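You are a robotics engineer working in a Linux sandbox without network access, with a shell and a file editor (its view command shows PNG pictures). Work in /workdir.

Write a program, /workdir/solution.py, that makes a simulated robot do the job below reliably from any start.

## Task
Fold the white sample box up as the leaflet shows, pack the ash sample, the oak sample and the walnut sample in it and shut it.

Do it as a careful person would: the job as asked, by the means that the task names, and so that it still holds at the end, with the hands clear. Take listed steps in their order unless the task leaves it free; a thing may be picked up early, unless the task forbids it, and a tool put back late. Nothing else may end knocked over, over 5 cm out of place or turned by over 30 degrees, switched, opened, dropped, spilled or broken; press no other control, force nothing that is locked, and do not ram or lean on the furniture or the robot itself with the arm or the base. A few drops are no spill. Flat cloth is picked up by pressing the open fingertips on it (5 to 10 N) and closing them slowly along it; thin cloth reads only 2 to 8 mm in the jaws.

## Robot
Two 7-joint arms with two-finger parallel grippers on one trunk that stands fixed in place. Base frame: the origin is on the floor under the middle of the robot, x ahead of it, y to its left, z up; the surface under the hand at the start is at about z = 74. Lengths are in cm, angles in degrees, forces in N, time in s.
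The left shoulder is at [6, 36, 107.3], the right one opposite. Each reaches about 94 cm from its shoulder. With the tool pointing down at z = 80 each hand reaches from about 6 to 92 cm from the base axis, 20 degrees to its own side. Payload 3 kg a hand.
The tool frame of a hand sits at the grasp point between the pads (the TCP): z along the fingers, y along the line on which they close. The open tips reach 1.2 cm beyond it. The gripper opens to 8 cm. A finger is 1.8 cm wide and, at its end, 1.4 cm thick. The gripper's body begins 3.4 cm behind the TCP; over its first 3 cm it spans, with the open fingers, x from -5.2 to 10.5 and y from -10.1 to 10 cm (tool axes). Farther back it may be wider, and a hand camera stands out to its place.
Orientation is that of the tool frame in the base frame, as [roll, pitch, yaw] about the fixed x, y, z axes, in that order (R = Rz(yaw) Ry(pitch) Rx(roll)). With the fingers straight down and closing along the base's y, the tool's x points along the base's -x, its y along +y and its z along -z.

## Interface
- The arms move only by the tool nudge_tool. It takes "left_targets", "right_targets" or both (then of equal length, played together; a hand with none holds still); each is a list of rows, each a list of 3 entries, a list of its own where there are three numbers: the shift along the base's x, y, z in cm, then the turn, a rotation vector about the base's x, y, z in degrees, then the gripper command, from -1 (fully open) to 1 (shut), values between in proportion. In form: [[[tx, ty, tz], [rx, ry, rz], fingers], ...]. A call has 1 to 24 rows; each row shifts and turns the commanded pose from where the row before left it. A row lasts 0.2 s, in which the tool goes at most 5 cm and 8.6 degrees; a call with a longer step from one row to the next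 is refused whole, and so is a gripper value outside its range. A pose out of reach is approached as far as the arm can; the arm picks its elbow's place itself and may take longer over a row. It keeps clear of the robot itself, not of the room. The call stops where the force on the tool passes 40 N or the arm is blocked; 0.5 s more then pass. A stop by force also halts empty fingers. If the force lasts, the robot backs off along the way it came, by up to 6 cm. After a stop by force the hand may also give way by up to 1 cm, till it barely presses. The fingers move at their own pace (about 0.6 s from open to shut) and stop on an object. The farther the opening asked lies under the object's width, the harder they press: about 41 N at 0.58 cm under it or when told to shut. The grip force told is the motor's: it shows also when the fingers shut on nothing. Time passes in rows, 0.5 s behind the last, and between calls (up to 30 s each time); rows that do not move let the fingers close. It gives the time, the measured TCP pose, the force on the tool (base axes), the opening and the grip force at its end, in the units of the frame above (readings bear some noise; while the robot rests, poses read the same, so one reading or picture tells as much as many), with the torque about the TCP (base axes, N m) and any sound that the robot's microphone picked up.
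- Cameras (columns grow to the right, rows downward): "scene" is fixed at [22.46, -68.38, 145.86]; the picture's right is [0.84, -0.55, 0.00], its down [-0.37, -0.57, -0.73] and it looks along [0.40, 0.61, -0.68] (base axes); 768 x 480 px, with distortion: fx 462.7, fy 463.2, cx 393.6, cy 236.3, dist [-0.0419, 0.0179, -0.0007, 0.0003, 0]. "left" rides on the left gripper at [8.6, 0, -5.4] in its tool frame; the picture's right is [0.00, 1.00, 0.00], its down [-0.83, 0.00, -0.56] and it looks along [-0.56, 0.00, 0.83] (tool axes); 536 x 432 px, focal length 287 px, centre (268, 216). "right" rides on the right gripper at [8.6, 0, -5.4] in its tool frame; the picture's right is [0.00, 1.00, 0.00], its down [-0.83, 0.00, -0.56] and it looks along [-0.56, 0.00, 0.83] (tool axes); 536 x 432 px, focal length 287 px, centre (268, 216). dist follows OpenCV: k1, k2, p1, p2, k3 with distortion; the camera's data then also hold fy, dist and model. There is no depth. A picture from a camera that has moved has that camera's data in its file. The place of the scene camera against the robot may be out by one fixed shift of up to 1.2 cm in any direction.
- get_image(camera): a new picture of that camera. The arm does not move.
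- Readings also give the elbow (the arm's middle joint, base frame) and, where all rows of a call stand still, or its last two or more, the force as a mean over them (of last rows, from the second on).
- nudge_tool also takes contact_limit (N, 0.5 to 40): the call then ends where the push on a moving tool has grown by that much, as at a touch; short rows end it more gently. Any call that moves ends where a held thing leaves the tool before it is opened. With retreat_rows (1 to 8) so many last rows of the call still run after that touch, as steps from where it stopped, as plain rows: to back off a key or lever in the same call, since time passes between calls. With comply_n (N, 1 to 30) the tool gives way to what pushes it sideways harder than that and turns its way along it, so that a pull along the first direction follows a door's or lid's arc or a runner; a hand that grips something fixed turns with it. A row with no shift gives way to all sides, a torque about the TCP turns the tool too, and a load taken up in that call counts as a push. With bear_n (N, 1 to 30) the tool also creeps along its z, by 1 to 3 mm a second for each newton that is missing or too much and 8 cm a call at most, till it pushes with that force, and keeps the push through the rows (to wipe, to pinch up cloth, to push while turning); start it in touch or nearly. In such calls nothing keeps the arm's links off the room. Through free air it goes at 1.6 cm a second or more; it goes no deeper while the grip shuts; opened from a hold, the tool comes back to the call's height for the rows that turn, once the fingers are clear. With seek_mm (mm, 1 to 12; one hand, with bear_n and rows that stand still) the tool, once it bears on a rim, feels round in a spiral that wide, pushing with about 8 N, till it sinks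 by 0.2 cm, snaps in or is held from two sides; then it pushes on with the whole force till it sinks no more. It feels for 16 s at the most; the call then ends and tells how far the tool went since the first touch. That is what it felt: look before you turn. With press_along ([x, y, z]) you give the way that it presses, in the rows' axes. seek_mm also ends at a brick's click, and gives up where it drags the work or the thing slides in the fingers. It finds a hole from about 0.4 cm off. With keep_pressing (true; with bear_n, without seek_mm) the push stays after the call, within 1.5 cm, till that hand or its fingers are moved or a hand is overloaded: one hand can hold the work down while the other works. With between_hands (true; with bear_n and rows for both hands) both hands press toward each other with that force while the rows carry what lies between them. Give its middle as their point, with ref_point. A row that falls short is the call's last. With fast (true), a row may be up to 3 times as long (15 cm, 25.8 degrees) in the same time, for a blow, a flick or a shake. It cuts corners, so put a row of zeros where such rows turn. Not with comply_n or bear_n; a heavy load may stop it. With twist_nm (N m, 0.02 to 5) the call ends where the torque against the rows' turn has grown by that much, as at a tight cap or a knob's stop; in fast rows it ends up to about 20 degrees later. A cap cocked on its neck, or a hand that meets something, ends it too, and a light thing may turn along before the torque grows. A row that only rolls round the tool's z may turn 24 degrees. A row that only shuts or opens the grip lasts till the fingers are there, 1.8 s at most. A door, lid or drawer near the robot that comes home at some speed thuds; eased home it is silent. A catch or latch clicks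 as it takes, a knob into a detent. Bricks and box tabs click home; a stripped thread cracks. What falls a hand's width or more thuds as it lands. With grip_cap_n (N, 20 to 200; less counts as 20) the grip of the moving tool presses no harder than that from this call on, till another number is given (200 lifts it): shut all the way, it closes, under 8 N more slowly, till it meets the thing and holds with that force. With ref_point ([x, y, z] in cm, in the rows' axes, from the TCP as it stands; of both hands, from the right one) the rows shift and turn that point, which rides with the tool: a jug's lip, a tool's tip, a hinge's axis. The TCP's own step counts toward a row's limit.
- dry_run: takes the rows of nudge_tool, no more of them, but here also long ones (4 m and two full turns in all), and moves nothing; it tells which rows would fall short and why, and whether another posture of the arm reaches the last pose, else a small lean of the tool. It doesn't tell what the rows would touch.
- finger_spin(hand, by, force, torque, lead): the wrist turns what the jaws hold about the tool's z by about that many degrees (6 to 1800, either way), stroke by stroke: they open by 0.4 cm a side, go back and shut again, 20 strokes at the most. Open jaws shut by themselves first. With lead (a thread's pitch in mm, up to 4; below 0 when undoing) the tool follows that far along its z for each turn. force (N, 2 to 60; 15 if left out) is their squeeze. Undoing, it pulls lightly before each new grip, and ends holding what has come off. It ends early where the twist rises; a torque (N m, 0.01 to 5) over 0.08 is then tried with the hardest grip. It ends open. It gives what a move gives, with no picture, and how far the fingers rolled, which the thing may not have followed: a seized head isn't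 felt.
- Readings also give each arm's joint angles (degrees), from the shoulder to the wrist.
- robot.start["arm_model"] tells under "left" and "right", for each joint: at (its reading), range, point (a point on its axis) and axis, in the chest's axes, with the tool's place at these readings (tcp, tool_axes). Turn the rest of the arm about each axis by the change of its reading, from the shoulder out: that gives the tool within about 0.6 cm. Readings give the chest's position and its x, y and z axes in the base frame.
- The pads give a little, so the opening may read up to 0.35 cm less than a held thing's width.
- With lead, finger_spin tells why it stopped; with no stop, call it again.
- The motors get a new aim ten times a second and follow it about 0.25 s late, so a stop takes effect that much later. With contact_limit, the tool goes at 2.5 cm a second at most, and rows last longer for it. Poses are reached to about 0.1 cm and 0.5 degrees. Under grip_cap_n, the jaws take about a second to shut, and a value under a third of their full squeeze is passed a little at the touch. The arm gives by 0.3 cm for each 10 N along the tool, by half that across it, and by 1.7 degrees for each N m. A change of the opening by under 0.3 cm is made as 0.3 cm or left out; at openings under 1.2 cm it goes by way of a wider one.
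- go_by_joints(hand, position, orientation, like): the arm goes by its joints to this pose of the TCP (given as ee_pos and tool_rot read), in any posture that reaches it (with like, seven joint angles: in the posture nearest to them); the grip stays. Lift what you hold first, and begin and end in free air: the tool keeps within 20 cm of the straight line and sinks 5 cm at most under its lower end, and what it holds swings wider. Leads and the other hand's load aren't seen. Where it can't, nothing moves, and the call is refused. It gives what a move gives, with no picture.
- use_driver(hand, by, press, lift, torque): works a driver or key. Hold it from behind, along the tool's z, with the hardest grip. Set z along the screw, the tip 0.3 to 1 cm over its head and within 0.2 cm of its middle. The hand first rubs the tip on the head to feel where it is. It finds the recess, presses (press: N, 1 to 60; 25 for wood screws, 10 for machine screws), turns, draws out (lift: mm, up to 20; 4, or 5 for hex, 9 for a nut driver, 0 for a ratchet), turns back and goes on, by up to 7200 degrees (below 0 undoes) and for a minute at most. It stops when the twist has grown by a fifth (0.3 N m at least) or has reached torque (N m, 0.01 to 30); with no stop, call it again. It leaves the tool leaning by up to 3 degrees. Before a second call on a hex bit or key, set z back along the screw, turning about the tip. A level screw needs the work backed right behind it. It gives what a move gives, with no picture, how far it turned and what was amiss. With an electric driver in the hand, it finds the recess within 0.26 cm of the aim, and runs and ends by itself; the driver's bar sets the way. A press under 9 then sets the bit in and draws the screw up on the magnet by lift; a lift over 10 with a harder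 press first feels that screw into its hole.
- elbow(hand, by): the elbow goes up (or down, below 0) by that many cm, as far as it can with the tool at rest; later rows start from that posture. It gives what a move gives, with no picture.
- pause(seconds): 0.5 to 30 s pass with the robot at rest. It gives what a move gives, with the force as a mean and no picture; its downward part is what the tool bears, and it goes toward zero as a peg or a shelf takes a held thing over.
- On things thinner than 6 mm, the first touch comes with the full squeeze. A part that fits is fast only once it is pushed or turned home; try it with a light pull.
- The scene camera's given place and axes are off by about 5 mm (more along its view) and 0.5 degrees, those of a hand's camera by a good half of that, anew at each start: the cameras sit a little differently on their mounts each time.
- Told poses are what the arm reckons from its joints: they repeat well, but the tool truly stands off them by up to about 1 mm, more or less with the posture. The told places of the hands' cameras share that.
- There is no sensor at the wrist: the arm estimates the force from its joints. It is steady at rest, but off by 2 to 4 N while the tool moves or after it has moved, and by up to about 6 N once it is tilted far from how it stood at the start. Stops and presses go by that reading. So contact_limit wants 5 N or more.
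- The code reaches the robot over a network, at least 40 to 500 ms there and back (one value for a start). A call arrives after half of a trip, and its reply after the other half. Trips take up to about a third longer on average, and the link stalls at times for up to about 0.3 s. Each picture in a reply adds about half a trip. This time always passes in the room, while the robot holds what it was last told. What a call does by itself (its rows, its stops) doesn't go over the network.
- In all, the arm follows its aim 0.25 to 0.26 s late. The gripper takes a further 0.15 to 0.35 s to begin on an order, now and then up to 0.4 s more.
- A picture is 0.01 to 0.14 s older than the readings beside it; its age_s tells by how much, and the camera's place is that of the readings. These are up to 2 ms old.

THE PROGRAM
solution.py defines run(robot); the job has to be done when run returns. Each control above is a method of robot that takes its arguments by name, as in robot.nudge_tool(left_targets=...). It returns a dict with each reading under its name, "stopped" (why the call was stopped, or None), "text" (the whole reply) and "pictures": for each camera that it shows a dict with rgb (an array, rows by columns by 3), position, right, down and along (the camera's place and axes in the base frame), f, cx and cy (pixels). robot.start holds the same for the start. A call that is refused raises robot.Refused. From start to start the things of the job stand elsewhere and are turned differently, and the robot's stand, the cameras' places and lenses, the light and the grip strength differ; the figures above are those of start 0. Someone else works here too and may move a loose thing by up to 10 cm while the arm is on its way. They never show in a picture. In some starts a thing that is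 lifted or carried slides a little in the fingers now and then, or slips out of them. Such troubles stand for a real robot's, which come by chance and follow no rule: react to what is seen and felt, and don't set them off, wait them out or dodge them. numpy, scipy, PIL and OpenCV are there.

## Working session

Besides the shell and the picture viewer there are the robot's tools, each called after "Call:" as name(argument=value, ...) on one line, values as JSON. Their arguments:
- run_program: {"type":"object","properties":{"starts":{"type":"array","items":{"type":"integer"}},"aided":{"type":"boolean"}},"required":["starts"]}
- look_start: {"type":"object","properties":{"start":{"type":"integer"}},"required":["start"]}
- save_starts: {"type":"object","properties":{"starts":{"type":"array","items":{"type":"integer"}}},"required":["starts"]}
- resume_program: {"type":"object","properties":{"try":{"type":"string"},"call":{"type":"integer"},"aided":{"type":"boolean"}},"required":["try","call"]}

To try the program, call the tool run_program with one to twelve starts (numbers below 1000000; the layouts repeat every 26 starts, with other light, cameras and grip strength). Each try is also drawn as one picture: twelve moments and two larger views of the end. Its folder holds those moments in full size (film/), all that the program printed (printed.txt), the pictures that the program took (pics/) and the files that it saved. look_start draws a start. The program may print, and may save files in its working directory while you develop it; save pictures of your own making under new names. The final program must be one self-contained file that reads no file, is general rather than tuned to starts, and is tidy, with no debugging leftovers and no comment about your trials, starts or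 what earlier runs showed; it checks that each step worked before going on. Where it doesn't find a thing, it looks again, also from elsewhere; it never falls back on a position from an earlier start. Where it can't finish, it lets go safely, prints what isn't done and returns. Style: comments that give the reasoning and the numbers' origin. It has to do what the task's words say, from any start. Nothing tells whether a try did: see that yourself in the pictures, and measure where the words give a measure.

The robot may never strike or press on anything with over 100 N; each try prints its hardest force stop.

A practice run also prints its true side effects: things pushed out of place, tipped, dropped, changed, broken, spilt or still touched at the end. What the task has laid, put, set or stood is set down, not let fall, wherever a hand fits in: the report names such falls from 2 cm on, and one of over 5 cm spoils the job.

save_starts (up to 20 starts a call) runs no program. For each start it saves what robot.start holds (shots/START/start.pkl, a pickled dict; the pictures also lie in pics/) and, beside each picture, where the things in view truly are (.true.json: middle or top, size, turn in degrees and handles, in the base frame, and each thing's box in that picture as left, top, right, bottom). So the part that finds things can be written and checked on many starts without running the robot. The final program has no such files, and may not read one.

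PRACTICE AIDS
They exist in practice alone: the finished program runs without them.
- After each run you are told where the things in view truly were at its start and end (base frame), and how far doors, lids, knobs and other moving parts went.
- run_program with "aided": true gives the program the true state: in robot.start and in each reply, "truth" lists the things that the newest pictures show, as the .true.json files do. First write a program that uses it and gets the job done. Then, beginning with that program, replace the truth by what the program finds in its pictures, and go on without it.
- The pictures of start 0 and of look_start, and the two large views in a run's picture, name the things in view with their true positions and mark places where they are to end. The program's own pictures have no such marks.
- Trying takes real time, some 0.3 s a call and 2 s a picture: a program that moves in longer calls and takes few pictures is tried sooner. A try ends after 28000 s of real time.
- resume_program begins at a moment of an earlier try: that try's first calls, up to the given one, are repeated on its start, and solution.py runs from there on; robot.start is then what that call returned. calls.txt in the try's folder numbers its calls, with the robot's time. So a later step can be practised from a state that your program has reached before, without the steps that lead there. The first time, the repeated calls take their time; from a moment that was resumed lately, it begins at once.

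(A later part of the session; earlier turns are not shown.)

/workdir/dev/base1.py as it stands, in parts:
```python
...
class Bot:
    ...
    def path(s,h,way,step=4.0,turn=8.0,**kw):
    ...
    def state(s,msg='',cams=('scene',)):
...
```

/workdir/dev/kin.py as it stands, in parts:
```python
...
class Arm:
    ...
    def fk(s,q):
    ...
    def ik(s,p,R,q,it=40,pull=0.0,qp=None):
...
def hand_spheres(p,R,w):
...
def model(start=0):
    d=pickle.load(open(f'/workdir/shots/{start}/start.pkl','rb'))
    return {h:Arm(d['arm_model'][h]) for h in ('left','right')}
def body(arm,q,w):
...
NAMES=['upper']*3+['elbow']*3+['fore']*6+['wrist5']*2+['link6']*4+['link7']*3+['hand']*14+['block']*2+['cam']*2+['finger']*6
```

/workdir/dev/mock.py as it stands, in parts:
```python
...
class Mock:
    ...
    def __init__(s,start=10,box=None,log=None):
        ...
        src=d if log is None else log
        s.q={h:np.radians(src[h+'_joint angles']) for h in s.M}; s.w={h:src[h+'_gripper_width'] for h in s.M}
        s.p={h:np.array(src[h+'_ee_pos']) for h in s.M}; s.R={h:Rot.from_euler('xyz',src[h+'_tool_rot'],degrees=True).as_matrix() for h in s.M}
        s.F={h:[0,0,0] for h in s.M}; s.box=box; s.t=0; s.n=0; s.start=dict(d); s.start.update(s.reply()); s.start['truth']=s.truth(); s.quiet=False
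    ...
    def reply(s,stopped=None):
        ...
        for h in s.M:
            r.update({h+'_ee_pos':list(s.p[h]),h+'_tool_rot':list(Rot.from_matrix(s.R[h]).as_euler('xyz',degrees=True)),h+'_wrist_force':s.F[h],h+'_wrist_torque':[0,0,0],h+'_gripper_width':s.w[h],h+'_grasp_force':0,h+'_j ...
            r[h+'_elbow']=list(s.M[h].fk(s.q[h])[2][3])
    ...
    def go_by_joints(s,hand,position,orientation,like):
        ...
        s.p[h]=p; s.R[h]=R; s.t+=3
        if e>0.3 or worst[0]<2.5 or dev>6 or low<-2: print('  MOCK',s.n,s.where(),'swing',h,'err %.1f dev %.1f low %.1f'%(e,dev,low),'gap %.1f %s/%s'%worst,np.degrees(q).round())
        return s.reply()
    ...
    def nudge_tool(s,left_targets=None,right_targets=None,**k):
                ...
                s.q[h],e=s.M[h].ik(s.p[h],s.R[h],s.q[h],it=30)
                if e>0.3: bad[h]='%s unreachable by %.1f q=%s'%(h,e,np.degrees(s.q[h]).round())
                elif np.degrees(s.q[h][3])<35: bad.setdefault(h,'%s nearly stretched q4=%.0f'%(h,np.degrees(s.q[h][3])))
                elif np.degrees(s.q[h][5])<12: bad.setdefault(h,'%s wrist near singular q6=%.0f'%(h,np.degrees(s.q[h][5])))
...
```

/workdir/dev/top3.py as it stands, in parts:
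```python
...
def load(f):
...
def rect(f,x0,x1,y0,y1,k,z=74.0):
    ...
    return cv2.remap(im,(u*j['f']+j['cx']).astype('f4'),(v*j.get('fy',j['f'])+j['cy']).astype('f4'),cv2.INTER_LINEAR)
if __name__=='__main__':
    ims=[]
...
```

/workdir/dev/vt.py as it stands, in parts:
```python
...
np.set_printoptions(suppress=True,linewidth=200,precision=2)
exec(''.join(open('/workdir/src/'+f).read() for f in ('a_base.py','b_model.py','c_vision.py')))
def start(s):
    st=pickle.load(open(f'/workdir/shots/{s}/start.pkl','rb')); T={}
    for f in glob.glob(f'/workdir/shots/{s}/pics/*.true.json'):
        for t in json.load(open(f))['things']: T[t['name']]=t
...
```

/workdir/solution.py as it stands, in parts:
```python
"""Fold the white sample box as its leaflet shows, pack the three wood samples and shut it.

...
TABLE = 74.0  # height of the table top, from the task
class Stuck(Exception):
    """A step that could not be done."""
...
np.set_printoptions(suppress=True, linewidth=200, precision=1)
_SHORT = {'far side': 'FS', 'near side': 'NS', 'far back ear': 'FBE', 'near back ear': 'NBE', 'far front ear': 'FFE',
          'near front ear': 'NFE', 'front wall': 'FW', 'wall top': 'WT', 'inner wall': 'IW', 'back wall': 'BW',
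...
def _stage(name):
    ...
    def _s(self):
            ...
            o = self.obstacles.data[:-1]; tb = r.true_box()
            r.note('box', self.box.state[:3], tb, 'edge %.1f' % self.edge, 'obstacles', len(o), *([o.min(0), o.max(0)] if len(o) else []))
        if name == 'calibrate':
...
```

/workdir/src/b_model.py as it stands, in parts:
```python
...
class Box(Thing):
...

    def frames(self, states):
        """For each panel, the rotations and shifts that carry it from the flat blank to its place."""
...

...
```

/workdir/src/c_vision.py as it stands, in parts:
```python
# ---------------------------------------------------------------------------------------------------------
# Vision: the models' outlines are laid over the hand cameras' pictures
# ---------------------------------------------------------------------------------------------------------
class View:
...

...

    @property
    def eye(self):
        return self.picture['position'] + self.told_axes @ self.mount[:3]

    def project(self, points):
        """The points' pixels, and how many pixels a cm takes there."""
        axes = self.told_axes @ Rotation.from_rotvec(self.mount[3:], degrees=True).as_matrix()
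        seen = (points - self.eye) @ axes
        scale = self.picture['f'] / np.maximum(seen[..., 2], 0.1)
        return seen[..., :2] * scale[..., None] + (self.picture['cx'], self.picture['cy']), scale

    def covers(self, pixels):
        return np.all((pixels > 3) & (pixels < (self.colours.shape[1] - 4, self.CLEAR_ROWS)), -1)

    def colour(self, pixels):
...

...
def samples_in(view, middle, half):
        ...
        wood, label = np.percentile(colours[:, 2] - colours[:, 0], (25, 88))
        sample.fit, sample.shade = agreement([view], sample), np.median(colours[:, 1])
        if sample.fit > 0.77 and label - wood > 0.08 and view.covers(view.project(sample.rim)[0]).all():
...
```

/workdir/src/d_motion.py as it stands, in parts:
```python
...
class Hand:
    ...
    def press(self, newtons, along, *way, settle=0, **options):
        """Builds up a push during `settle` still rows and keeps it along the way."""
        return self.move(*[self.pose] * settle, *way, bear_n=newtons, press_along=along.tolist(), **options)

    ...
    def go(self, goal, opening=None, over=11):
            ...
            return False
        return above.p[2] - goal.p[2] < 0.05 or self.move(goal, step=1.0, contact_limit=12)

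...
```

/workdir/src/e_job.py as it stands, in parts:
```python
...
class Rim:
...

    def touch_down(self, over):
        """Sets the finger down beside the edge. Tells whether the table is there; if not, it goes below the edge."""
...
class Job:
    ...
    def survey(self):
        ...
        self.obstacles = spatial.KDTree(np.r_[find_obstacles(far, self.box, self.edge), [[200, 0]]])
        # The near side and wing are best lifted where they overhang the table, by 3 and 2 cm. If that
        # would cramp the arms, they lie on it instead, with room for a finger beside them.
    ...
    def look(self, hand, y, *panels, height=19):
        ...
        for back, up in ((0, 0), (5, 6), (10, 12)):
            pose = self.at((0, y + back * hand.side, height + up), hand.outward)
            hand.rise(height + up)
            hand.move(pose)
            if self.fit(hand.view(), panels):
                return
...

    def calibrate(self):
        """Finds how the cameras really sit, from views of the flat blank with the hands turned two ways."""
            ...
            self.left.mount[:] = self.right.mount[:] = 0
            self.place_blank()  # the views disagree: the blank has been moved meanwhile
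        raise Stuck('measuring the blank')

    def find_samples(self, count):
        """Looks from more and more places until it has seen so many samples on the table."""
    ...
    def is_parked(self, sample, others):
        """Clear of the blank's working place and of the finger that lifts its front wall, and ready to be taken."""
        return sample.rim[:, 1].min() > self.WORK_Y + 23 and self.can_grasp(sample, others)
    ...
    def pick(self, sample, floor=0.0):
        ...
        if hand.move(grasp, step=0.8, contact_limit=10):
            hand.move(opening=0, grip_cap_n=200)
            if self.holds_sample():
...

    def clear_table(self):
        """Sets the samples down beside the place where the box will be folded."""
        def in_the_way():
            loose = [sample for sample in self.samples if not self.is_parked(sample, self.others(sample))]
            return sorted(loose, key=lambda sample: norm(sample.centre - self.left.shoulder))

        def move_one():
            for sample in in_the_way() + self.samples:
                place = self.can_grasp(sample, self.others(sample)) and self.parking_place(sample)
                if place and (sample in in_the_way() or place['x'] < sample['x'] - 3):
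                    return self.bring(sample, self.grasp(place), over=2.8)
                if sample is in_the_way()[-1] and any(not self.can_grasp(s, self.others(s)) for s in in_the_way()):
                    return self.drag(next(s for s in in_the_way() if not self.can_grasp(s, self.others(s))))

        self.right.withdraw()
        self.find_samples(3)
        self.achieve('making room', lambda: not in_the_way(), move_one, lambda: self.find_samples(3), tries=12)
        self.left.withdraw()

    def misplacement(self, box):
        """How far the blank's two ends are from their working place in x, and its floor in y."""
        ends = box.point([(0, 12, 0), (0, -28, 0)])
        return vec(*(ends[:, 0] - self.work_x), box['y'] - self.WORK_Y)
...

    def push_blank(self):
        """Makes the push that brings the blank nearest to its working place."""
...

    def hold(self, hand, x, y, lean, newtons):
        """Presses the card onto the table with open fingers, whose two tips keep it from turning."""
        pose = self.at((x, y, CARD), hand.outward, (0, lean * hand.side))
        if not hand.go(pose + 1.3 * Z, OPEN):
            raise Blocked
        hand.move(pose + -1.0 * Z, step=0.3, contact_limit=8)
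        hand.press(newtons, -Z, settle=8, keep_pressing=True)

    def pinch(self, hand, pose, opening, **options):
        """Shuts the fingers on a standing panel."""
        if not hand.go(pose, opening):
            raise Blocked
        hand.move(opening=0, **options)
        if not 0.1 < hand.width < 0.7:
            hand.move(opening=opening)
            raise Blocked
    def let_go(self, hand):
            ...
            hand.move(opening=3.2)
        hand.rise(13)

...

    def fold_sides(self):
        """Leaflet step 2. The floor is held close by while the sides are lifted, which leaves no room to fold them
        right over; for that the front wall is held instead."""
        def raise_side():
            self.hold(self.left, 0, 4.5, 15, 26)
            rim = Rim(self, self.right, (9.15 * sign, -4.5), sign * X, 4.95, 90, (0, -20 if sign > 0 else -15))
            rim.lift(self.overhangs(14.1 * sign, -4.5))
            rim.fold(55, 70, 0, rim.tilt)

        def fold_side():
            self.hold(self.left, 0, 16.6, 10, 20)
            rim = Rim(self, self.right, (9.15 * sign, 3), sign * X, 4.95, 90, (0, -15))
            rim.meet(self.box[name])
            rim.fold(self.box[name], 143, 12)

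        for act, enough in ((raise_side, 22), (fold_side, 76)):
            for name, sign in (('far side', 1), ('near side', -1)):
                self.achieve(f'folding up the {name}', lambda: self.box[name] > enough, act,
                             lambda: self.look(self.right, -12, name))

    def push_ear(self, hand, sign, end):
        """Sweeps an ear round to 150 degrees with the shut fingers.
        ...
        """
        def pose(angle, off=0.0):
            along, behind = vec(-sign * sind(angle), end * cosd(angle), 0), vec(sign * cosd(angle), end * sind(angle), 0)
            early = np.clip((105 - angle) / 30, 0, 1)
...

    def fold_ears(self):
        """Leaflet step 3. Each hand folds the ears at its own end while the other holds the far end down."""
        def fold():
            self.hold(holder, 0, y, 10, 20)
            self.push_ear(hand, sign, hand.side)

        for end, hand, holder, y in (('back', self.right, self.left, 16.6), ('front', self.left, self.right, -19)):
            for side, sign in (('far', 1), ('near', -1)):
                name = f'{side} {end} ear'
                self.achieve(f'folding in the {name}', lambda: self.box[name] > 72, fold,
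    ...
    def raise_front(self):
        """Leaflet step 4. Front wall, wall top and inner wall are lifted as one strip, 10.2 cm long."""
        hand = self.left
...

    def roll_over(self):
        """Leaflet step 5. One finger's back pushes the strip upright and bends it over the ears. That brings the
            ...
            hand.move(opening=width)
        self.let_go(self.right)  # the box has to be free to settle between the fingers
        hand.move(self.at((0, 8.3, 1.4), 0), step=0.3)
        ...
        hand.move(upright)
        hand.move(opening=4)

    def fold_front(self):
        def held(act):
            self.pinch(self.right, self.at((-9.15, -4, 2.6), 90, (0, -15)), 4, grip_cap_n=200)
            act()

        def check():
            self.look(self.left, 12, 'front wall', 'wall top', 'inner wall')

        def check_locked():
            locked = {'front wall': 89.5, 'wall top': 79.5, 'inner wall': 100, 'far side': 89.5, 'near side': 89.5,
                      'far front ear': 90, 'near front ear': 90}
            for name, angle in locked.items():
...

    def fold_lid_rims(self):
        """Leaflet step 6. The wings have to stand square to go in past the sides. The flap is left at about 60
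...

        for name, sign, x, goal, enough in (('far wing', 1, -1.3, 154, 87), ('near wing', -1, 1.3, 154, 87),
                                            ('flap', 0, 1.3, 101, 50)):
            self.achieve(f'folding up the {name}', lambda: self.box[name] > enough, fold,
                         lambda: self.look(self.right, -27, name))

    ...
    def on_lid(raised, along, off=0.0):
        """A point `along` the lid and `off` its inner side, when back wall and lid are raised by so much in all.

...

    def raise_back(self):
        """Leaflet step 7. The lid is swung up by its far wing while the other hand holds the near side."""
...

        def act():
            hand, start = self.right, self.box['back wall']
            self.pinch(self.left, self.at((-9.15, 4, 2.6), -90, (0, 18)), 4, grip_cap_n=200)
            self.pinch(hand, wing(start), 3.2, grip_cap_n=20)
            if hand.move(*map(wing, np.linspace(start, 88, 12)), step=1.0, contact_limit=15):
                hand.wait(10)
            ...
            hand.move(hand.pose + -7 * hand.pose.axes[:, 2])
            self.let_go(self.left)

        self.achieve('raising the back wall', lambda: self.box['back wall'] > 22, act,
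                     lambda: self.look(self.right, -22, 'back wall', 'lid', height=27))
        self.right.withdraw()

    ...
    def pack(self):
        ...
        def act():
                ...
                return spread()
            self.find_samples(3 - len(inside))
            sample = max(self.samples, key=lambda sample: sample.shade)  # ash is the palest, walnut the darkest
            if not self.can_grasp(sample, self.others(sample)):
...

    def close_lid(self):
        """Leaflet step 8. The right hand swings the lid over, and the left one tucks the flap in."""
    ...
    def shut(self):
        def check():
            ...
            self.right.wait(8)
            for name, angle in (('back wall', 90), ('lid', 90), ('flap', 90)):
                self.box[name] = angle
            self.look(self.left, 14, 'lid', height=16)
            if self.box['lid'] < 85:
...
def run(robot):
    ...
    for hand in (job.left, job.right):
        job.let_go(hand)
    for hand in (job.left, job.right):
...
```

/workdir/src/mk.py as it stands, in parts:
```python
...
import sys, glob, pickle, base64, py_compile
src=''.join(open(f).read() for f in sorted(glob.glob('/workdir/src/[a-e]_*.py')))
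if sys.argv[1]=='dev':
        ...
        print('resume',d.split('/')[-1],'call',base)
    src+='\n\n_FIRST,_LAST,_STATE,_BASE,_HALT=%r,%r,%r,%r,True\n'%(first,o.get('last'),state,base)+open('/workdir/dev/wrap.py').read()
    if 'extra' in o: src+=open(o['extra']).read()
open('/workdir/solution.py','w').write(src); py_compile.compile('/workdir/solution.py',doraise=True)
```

View /workdir/v/a.png

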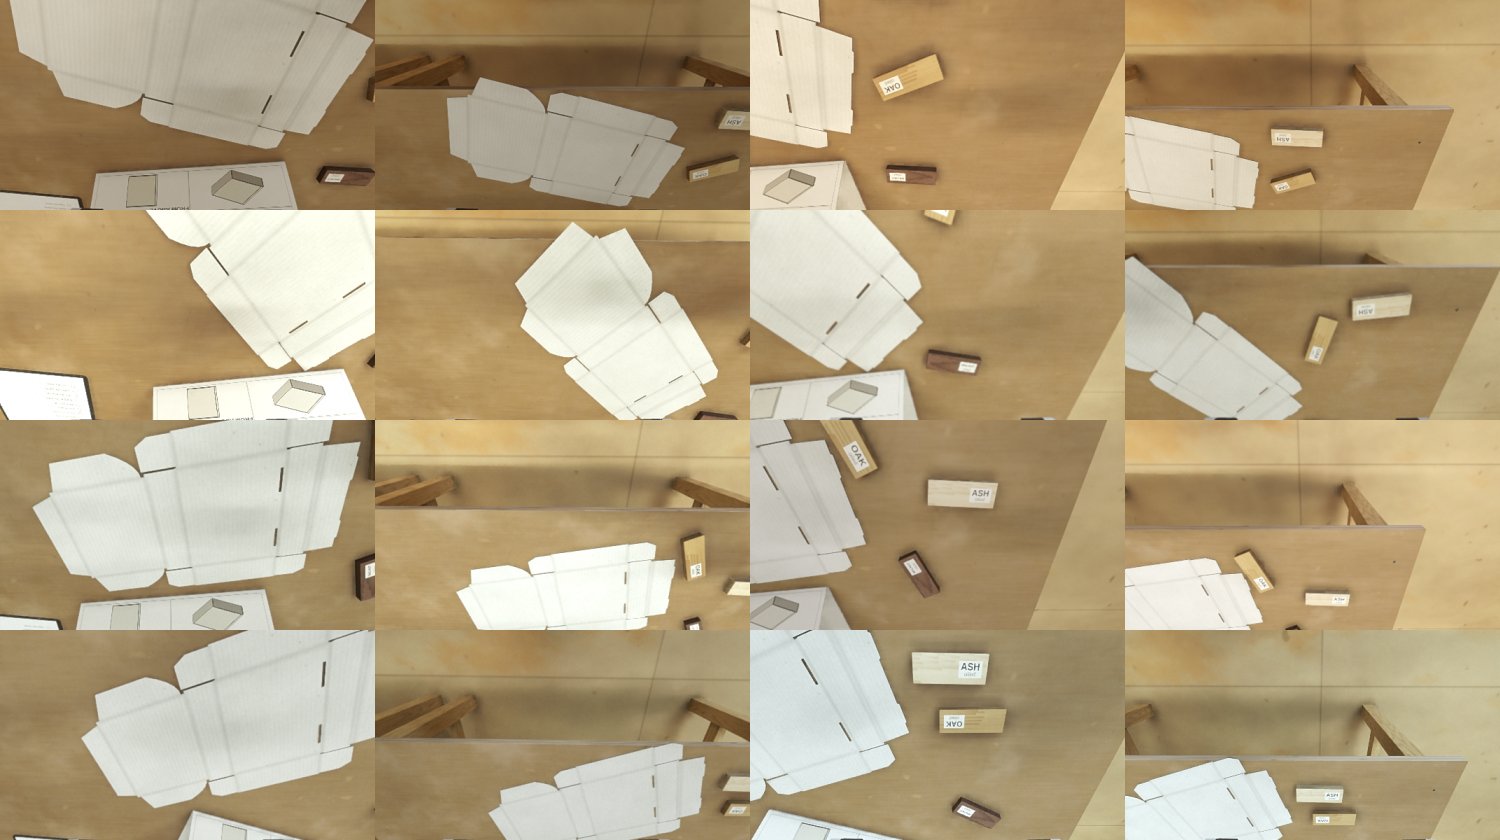

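```bash
cd /workdir && cat > /tmp/ed.py <<'E'
import re
def sub(f,a,b,n=1):
    p='/workdir/src/'+f; s=open(p).read(); assert s.count(a)>=1,('missing',a[:60]); assert n==0 or s.count(a)==n,('count',s.count(a),a[:60]); open(p,'w').write(s.replace(a,b))
def fn(f,name,new):
    """replace a def (function or method) by name"""
    p='/workdir/src/'+f; s=open(p).read()
    m=list(re.finditer(r'^( {0,4})(@\w+\n *)?def '+name+r'\(',s,re.M)); assert len(m)==1,(name,len(m)); m=m[0]
    ind=len(m.group(1)); e=re.compile(r'\n\n+(?= {0,%d}\S)'%ind).search(s,m.end())
    end=e.start() if e else len(s.rstrip('\n'))
    if not new.strip(): s=s[:m.start()]+s[e.end():]
    else: s=s[:m.start()]+new.strip('\n')+s[end:]
    open(p,'w').write(s)
E
cp /tmp/ed.py dev/ed.py; cat > /tmp/e1.py <<'E'
exec(open('/workdir/dev/ed.py').read())
J='e_job.py'; M='d_motion.py'; V='c_vision.py'
fn(M,'rise','''
    @property
    def pinches(self):
        """Whether the fingers are shut on card."""
        return self.opening == 0 and 0.1 < self.width < 0.7

    def rise(self, height):
        """Lets go of any card, and goes straight up till the TCP is at least this high over the table."""
        if self.pinches:
            self.move(opening=3.2)
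        if self.pose.p[2] < TABLE + height - 0.2:
            self.move(self.pose.at_height(TABLE + height))
            self.take_stock()  # a hand that was pressing had been commanded deeper than it stood
''')
fn(J,'let_go','')
fn(J,'hold','''
    def hold(self, hand, x, y, lean, newtons):
        """Presses the card onto the table with open fingers, whose two tips keep it from turning.

        Tells whether the hand was doing so already, so that the box is sure to be where it was last seen.
        """
        pose = self.at((x, y, CARD), hand.outward, (0, lean * hand.side))
        hand.wait(0.5)
        if f'{hand.name}_still pressing with' in hand.reply and norm(hand.pose.p - pose.p) < 1.2:
            return True
        if hand.go(pose + 1.3 * Z, OPEN):
            hand.move(pose + -1.0 * Z, step=0.3, contact_limit=8)
            hand.press(newtons, -Z, settle=8, keep_pressing=True)
        return False
''')
fn(J,'pinch','''
    def hold_side(self, hand, lean):
        """Grips the near side, at the hand's own end. Like `hold`, tells whether it was doing so already."""
        pose = self.at((-9.15, 4 * hand.side, 2.6), hand.outward, (0, lean * hand.side))
        if hand.pinches and norm(hand.pose.p - pose.p) < 1.2:
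            return True
        if hand.go(pose, 4):
            hand.move(opening=0, grip_cap_n=200)
        return False

    def fold(self, name, enough, hold, act, look):
        """Has one hand hold the box and the other work on a panel, till that is seen to stand up enough."""
        self.achieve(f'folding the {name}', lambda: self.box[name] > enough, lambda: hold() and act(), look, tries=7)
''')
fn(J,'fold_sides','''
    def fold_sides(self):
        """Leaflet step 2. The floor is held close by while the sides are lifted. That leaves no room to fold them
        right over; for that the inner wall is held instead."""
        def lift():
            rim = Rim(self, self.right, (9.15 * sign, -4.5), sign * X, 4.95, 90, (0, -20 if sign > 0 else -15))
            rim.lift(self.overhangs(14.1 * sign, -4.5))
            rim.fold(55, 70, 0, rim.tilt)

        def fold_over():
            rim = Rim(self, self.right, (9.15 * sign, 3), sign * X, 4.95, 90, (0, -15))
            rim.meet(self.box[name])
            rim.fold(self.box[name], 143, 12)

        for act, enough, held in ((lift, 22, (0, 4.5, 15, 26)), (fold_over, 76, (0, 16.6, 10, 20))):
            for name, sign in (('far side', 1), ('near side', -1)):
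                self.fold(name, enough, lambda: self.hold(self.left, *held), act, lambda: self.look(self.right, -12, name))
''')
fn(J,'fold_ears','''
    def fold_ears(self):
        """Leaflet step 3. Each hand folds the ears at its own end while the other holds the far end down."""
        for end, hand, holder, y in (('back', self.right, self.left, 16.6), ('front', self.left, self.right, -19)):
            for side, sign in (('far', 1), ('near', -1)):
                name = f'{side} {end} ear'
                self.fold(name, 72, lambda: self.hold(holder, 0, y, 10, 20), lambda: self.push_ear(hand, sign),
                          lambda: self.look(hand, 12 * hand.side, f'{side} side', name))
''')
sub(J,'def push_ear(self, hand, sign, end):','def push_ear(self, hand, sign):')
sub(J,'''        def pose(angle, off=0.0):
            along, behind''','''        end = hand.side

        def pose(angle, off=0.0):
            along, behind''')
sub(J,'self.let_go(self.right)  # the box','self.right.rise(13)  # the box')
fn(J,'fold_front','''
    def fold_front(self):
        def hold():
            return self.hold_side(self.right, 15)

        def look():
            self.look(self.left, 12, 'front wall', 'wall top', 'inner wall')

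        self.fold('front wall', 25, hold, self.raise_front, look)
        self.fold('front wall', 85, hold, self.roll_over, look)
''')
sub(J,'''        hand.move(opening=4)

    def fold_front''','''        hand.move(opening=4)
        self.box.expect({'front wall': 89.5, 'wall top': 79.5, 'inner wall': 100, 'far side': 89.5, 'near side': 89.5,
                         'far front ear': 90, 'near front ear': 90})

    def fold_front''')
sub('b_model.py','''    def frames(self, states):''','''    def expect(self, angles):
        for name, angle in angles.items():
            self[name] = angle

    def frames(self, states):''')
sub(J,'''        def fold():
            self.hold(self.left, x, -16, 10, 30)
            angle''','''        def act():
            angle''')
sub(J,'''            self.achieve(f'folding up the {name}', lambda: self.box[name] > enough, fold,
                         lambda: self.look(self.right, -27, name))''','''            self.fold(name, enough, lambda: self.hold(self.left, x, -16, 10, 30), act,
                      lambda: self.look(self.right, -27, name))''')
sub(J,'''            self.pinch(self.left, self.at((-9.15, 4, 2.6), -90, (0, 18)), 4, grip_cap_n=200)
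            self.pinch(hand, wing(start), 3.2, grip_cap_n=20)
            if hand.move(*map''','''            if not hand.go(wing(start), 3.2):
                raise Blocked
            hand.move(opening=0, grip_cap_n=20)
            if hand.pinches and hand.move(*map''')
sub(J,'''            self.let_go(self.left)

        self.achieve('raising the back wall', lambda: self.box['back wall'] > 22, act,
                     lambda: self.look(self.right, -22, 'back wall', 'lid', height=27))
        self.right.withdraw()''','''
        self.fold('back wall', 22, lambda: self.hold_side(self.left, 18), act,
                  lambda: self.look(self.right, -22, 'back wall', 'lid', height=27))
        self.right.withdraw()''')
sub(J,'''            for name, angle in (('back wall', 90), ('lid', 90), ('flap', 90)):
                self.box[name] = angle
''','''            self.box.expect({'back wall': 90, 'lid': 90, 'flap': 90})
''')
sub(J,'''        job.let_go(hand)''','''        hand.rise(13)''')
sub(J,'''            pose = self.at((0, y + back * hand.side, height + up), hand.outward)
            hand.rise(height + up)
            hand.move(pose)
''','''            hand.go(self.at((0, y + back * hand.side, height + up), hand.outward), OPEN)
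''')
fn(J,'find_samples','''
    def find_samples(self, packed=()):
        """Looks from more and more places until it has seen all the samples that aren't in the box."""
        found = []
        for x, y in ((self.edge + 7.5, 22), (70, 16), (self.edge + 4, 12), (62, 30), (78, 20), (58, 8)):
            self.left.go(Pose((x, y, TABLE + 29)), OPEN)
            seen = samples_in(self.left.view(), (self.edge + 29, 12), (30, 36))
            found = distinct(found + [sample for sample in seen if all(p.gap(sample.centre) > 1 for p in packed)])
            if len(found) + len(packed) >= 3:
                self.samples = found[:3 - len(packed)]
                return
        raise Stuck('finding the samples')
''')
sub(J,'self.find_samples(3 - len(inside))','self.find_samples(inside)')
fn(J,'clear_table','''
    def clear_table(self):
        """Sets the samples down beside the place where the box will be folded."""
        def in_the_way():
            loose = [sample for sample in self.samples if not self.is_parked(sample, self.others(sample))]
            return sorted(loose, key=lambda sample: norm(sample.centre - self.left.shoulder))

        def move_one():
            loose = in_the_way()
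            free = [sample for sample in loose + self.samples if self.can_grasp(sample, self.others(sample))]
            if not set(loose) & set(free):
                return self.drag(loose[0])
            for sample in free:
                place = self.parking_place(sample)
                if place and (sample in loose or place['x'] < sample['x'] - 3):  # closing up the row makes room
                    return self.bring(sample, self.grasp(place), over=2.8)

        self.right.withdraw()
        self.find_samples()
        self.achieve('making room', lambda: not in_the_way(), move_one, self.find_samples, tries=12)
        self.left.withdraw()
''')
sub(V,'''sample.fit, sample.shade = agreement([view], sample), np.median(colours[:, 1])''','''sample.fit = agreement([view], sample)
        sample.darkness = np.ptp(np.percentile(colours[:, 2], (25, 88)))  # of the wood against its label''')
sub(J,'max(self.samples, key=lambda sample: sample.shade)  # ash is the palest, walnut the darkest','min(self.samples, key=lambda sample: sample.darkness)  # ash, then oak, then walnut')
E
python3 /tmp/e1.py && python3 src/mk.py final
cat > dev/mock2.py <<'E'
"""kinematic stand-in with faked vision: mock2.py LAYOUTS [first stage] [last stage]"""
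import sys,pickle,traceback,glob,json,os; sys.path.insert(0,'/workdir/dev')
import kin, numpy as np
from scipy.spatial.transform import Rotation as Rot
np.set_printoptions(suppress=True,linewidth=200,precision=1)
G={}; src=''.join(open(f).read() for f in sorted(glob.glob('/workdir/src/[a-e]_*.py'))); open('/tmp/solution.py','w').write(src)
exec(compile(src,'/tmp/solution.py','exec'),G); globals().update({k:v for k,v in G.items() if not k.startswith('__')})
class Refused(Exception): pass
def world(s):
    f=f'/workdir/shots/{s}/world.pkl'
    if os.path.exists(f): return pickle.load(open(f,'rb'))
    st=pickle.load(open(f'/workdir/shots/{s}/start.pkl','rb')); T={}
    for g in glob.glob(f'/workdir/shots/{s}/pics/*.true.json'):
        for t in json.load(open(g))['things']: T[t['name']]=t
    v=[View(st['pictures'][c],np.zeros(6)) for c in ('left','right')]; b=T['white sample box']; box=(*b['centre'][:2],wrap(b['yaw']-180))
    e=None
    for w in (v,[v[0],v[0]],[v[1],v[1]]):
        e=find_table_edge(w,Box(*box))
        if e and abs(wrap(e-38.5,5))<1.2 and 37<e<55: break
    else: e=None
    W=dict(box=box,edge=e,obst=find_obstacles(v,Box(*box),e or 43.5),samples=[(*t['centre'][:2],t['yaw']) for k,t in sorted(T.items()) if k.endswith(' sample')])
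    pickle.dump(W,open(f,'wb')); return W
class Mock:
    Refused=Refused
    def __init__(s,start):
        s.M=kin.model(start); d=pickle.load(open(f'/workdir/shots/{start}/start.pkl','rb')); s.W=W=world(start)
        s.q={h:np.radians(d[h+'_joint angles']) for h in s.M}; s.w={h:8.0 for h in s.M}; s.keep={h:False for h in s.M}
        s.p={h:np.array(d[h+'_ee_pos']) for h in s.M}; s.R={h:Rot.from_euler('xyz',d[h+'_tool_rot'],degrees=True).as_matrix() for h in s.M}
        s.F={h:[0,0,0] for h in s.M}; s.t=0; s.n=0; s.start=s.reply(); s.samples=[Sample(*x) for x in W['samples']]; s.held=None; s.said=set(); s.acts=[]
    def say(s,*a):
        w=s.where()
        if (w,a[0][:4]) not in s.said: s.said.add((w,a[0][:4])); print('   ',s.n,w,*a)
    def reply(s,stopped=None):
        r=dict(stopped=stopped,text='click',t=s.t)
        for h in s.M:
            r.update({h+'_ee_pos':list(s.p[h]),h+'_tool_rot':list(Rot.from_matrix(s.R[h]).as_euler('xyz',degrees=True)),h+'_wrist_force':s.F[h],h+'_gripper_width':s.w[h],h+'_joint angles':list(np.degrees(s.q[h]))})
            if s.keep[h]: r[h+'_still pressing with']=1
        return r
    def get_image(s,camera):
        s.n+=1; R=s.R[camera]; ax=R@np.array([[0,1,0],[-0.83,0,-0.56],[-0.56,0,0.83]]).T
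        return dict(pictures={camera:dict(rgb=np.zeros((432,536,3),'u1'),position=s.p[camera]+R@[8.6,0,-5.4],right=ax[:,0],down=ax[:,1],along=ax[:,2],f=287,cx=268,cy=216)},text='')
    def pause(s,seconds): s.n+=1; s.t+=seconds; return s.reply()
    def gaps(s):
        B=[kin.body(s.M[x],s.q[x],s.w[x]) for x in s.M]; d,u,v=kin.gap(*B); worst=(d,kin.NAMES[u],kin.NAMES[v]); o=(99,'')
        ob=s.W['obst']
        if len(ob):
            front=ob[ob[:,0]<np.percentile(ob[:,0],40)]
            for b in B:
                h=np.clip(b[:,2]-74,0,27); d=np.hypot(s.tree.query(b[:,:2]-np.outer(0.42*h,[1,0]))[0]*0.92,np.maximum(b[:,2]-74-27,0))-b[:,3]; o=min(o,(d.min(),kin.NAMES[d.argmin()]))
        return worst,o
    def go_by_joints(s,hand,position,orientation,like):
        s.n+=1; h=hand; a=s.M[h]; p=np.array(position); R=Rot.from_euler('xyz',orientation,degrees=True).as_matrix(); qp=np.radians(like); s.keep[h]=False
        q,e=a.ik(p,R,qp,it=120,pull=0.2,qp=qp); worst=(99,); ob=(99,); dev=0; low=0; q0=s.q[h]; p0=s.p[h]
        if e>0.3: s.say('refused swing',h,p); raise Refused()
        for k in np.linspace(0,1,9):
            s.q[h]=q0+k*(q-q0); pe=a.fk(s.q[h])[0]; u=(p-p0); t=np.clip((pe-p0)@u/max(u@u,1e-9),0,1); dev=max(dev,np.linalg.norm(pe-p0-t*u)); low=min(low,pe[2]-min(p[2],p0[2]))
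            g,o=s.gaps(); worst=min(worst,g); ob=min(ob,o)
        s.p[h]=p; s.R[h]=R; s.t+=2.5
        if worst[0]<2.5 or dev>12 or low<-2 or ob[0]<1: s.say('swing',h,'dev %.1f low %.1f'%(dev,low),'gap %.1f %s/%s'%worst,'leaflet %.1f'%ob[0])
        return s.reply()
    def where(s): return '>'.join(f.name+':%d'%f.lineno for f in traceback.extract_stack() if f.filename.endswith('solution.py') and f.name not in('move','run','press','swing','achieve','<lambda>','fold'))
    def nudge_tool(s,left_targets=None,right_targets=None,**k):
        s.n+=1; h,rows=('left',left_targets) if left_targets else ('right',right_targets); assert 1<=len(rows)<=24
        s.F[h]=list(-k['bear_n']*np.array(k['press_along'])) if 'bear_n' in k else [0,0,0]; s.keep[h]='keep_pressing' in k
        worst=(99,); ob=(99,); bad=None; stopped=None; low=99; where=s.where()
        for d,rv,g in rows:
            assert np.linalg.norm(d)<=5.001 and np.linalg.norm(rv)<=8.6 and -1<=g<=1,(d,rv,g)
            s.p[h]=s.p[h]+d; s.R[h]=Rot.from_rotvec(rv,degrees=True).as_matrix()@s.R[h]; s.w[h]=4*(1-g)
            tips=min((s.p[h]+s.R[h]@np.array([x,sg*(s.w[h]/2+1.0),1.2]))[2] for sg in (-1,1) for x in (-.9,.9))
            under=[m for m in s.samples if m.gap(s.p[h]+s.R[h]@[0,0,1.2])<1] if h=='left' else []
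            if h=='left':
                if g==1 and 'pick' in where and under: s.held=under[0]
                if s.held and g<1: s.held=None
                m=s.held or (under[0] if under and 'drag' in where and 'bear_n' in k else None)
                if m: m.state[:2]+=d[:2]; m.state[2]+=rv[2]
                if s.held: s.w[h]=3.9
                if 'spread' in where and s.w[h]>4.7:
                    for m in s.samples:
                        l=s.job.box.local(m.centre)
                        if max(abs(l))<8: m.state[:2]=s.job.box.point((6*np.sign(l[0]),l[1],0))[:2]
            if g==1 and 'grip_cap_n' in k and not s.held: s.pinch=h
            if g<1 and getattr(s,'pinch',0)==h: s.pinch=None
            if g==1 and ('hold_side' in where or 'raise_back' in where) and not s.held: s.w[h]=0.3
            floor=75.7 if 'drag' in where else 74.1
            if k.get('contact_limit',99)<8.5 and d[2]<-0.05 and tips<floor and not ('touch_down' in where and (s.p[h]+s.R[h]@[0,0,1.2])[0]-4<s.W['edge']): s.p[h][2]+=floor-tips; stopped='touch'
            s.q[h],e=s.M[h].ik(s.p[h],s.R[h],s.q[h],it=30); q=np.degrees(s.q[h])
            if e>0.3: bad='unreachable by %.1f q=%s'%(e,q.round())
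            elif q[3]<30: bad=bad or 'stretched q4=%.0f'%q[3]
            elif q[5]<12: bad=bad or 'wrist singular q6=%.0f'%q[5]
            hs=kin.hand_spheres(s.p[h],s.R[h],s.w[h])[:18]; low=min(low,(hs[:,2]-hs[:,3]).min()-74)
            g_,o=s.gaps(); worst=min(worst,g_); ob=min(ob,o); s.t+=0.2
            if stopped: break
        s.t+=0.7
        o=[h[0]+' '+bad] if bad else []
        if worst[0]<2.5: o.append('gap %.1f %s/%s'%worst)
        if ob[0]<0.8: o.append('leaflet %.1f %s'%ob)
        if low<0.6: o.append('low %.1f'%low)
        if o: s.say(*o)
        return s.reply(stopped)
NOM={'far side':(33,83),'near side':(33,83),'far back ear':(86,),'near back ear':(86,),'far front ear':(86,),'near front ear':(86,),'front wall':(42,89.5),'far wing':(90,),'near wing':(90,),'flap':(59,),'back wall':(34,),'lid':(92,)}
def go(s,first,last):
    m=Mock(s); W=m.W; W['edge']=W['edge'] or 43.5; m.tree=spatial.KDTree(np.r_[W['obst'],[[200,0]]])
    def samples_in(view,middle,half):
        o=[]
        for i,t in enumerate(m.samples):
            if np.all(abs(t.state[:2]-middle[:2])<np.add(half,1.5)) and view.covers(view.project(t.rim)[0]).all(): c=t.copy(); c.fit=0.9; c.darkness=i; o.append(c)
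        return o
    def fit(self,view,panels=(),*a,**k):
        for p in panels:
            if m.acted and p in NOM and not (p=='lid' and 'back wall' in panels) and not('side' in p and len(panels)>1): self.box[p]=next((a for a in NOM[p] if a>self.box[p]+1),NOM[p][-1])
            n=view.in_sight(self.box,[p])[1].sum()
            if n<8 and p!='wall top': m.say('sees only',n,'of',p)
        m.acted=False
        return True
    G.update(samples_in=samples_in,find_blank=lambda v:Box(*W['box']),find_table_edge=lambda *a:W['edge'],find_obstacles=lambda *a:W['obst'],agreement=lambda *a:1,close_in=lambda *a:0,refine=lambda *a:0)
    class J(Job): pass
    J.fit=fit; m.acted=False
    for n in ('bring','drag','push_blank','push_ear','roll_over','close_lid'):
        def w(self,*a,_n=n,**k):
            m.acts.append(_n[0]); m.acted=_n in('push_ear','roll_over','close_lid'); return getattr(Job,_n)(self,*a,**k)
        setattr(J,n,w)
    rf=RF
    def f(self,*a,**k): m.acted=True; return rf(self,*a,**k)
    Rim.fold=f
    op=m.pause
    def pause(seconds):
        if seconds>=10: m.acted=True
        return op(seconds)
    m.pause=pause
    m.job=job=J(m); S=['survey','clear_table','place_blank','calibrate','fold_sides','fold_ears','fold_front','fold_lid_rims','raise_back','pack','shut']
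    print('layout',s,'edge %.1f'%W['edge'],np.array(W['box']))
    try:
        for n in S[:S.index(last)+1]: getattr(job,n)()
        if last=='shut':
            for h in (job.left,job.right): h.rise(13)
            for h in (job.left,job.right): h.withdraw()
    except Stuck as e: print('    STUCK',e)
    print('    done',''.join(m.acts),m.n,'calls %d s'%m.t,job.box.state[:3],[x.state[:2].round().tolist() for x in m.samples] if last!='shut' else '')
RF=Rim.fold
if __name__=='__main__':
    for s in eval(sys.argv[1]): go(s,None,sys.argv[2] if len(sys.argv)>2 else 'shut')
E
cat > /tmp/q.py <<'E'
import sys; sys.path.insert(0,'/workdir/dev'); from mock2 import *
for s in range(26):
    W=world(s); print(s,W['edge'] and round(W['edge'],1),len(W['obst']),*([W['obst'].min(0),W['obst'].max(0)] if len(W['obst']) else []),end=' | ')
E
python3 /tmp/q.py
```

```text
0 49.0 0 | 1 39.1 0 | 2 43.8 0 | 3 49.2 0 | 4 None 4724 [ 83.3 -63. ] [99.7 18.6] | 5 None 0 | 6 43.6 0 | 7 53.7 0 | 8 49.3 0 | 9 44.0 0 | 10 39.0 0 | 11 None 2776 [ 83.3 -65. ] [91.3 14.2] | 12 54.5 0 | 13 44.0 0 | 14 44.4 0 | 15 49.0 0 | 16 None 579 [ 86.9 -15.4] [92.9 10.6] | 17 49.3 0 | 18 54.0 0 | 19 49.4 0 | 20 49.0 0 | 21 49.4 0 | 22 54.1 0 | 23 49.0 0 | 24 44.4 1774 [ 82.6 -45. ] [88.6  3. ] | 25 44.0 0 | 
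```

```bash
cd /workdir && cat > /tmp/q.py <<'E'
import sys; sys.path.insert(0,'/workdir/dev'); from mock2 import *
from top3 import rect
ims=[]
for s in range(26):
    W=world(s); k=2.5
    im=rect(glob.glob(f'shots/{s}/pics/*scene.png')[0],35,110,-60,50,k)
    for x in range(40,105,10): cv2.line(im,(0,int((110-x)*k)),(12,int((110-x)*k)),(255,0,0),1)
    for x in (80,90): cv2.line(im,(0,int((110-x)*k)),(500,int((110-x)*k)),(255,0,0),1)
    cv2.line(im,(125,0),(125,300),(255,0,0),1)
    cv2.putText(im,str(s),(15,20),0,0.6,(0,255,255),2); ims.append(im)
while len(ims)%6: ims.append(ims[0]*0)
cv2.imwrite('v/a.png',np.vstack([np.hstack(ims[i:i+6]) for i in range(0,len(ims),6)]))
E
python3 /tmp/q.py
```

```text
(no output)
```

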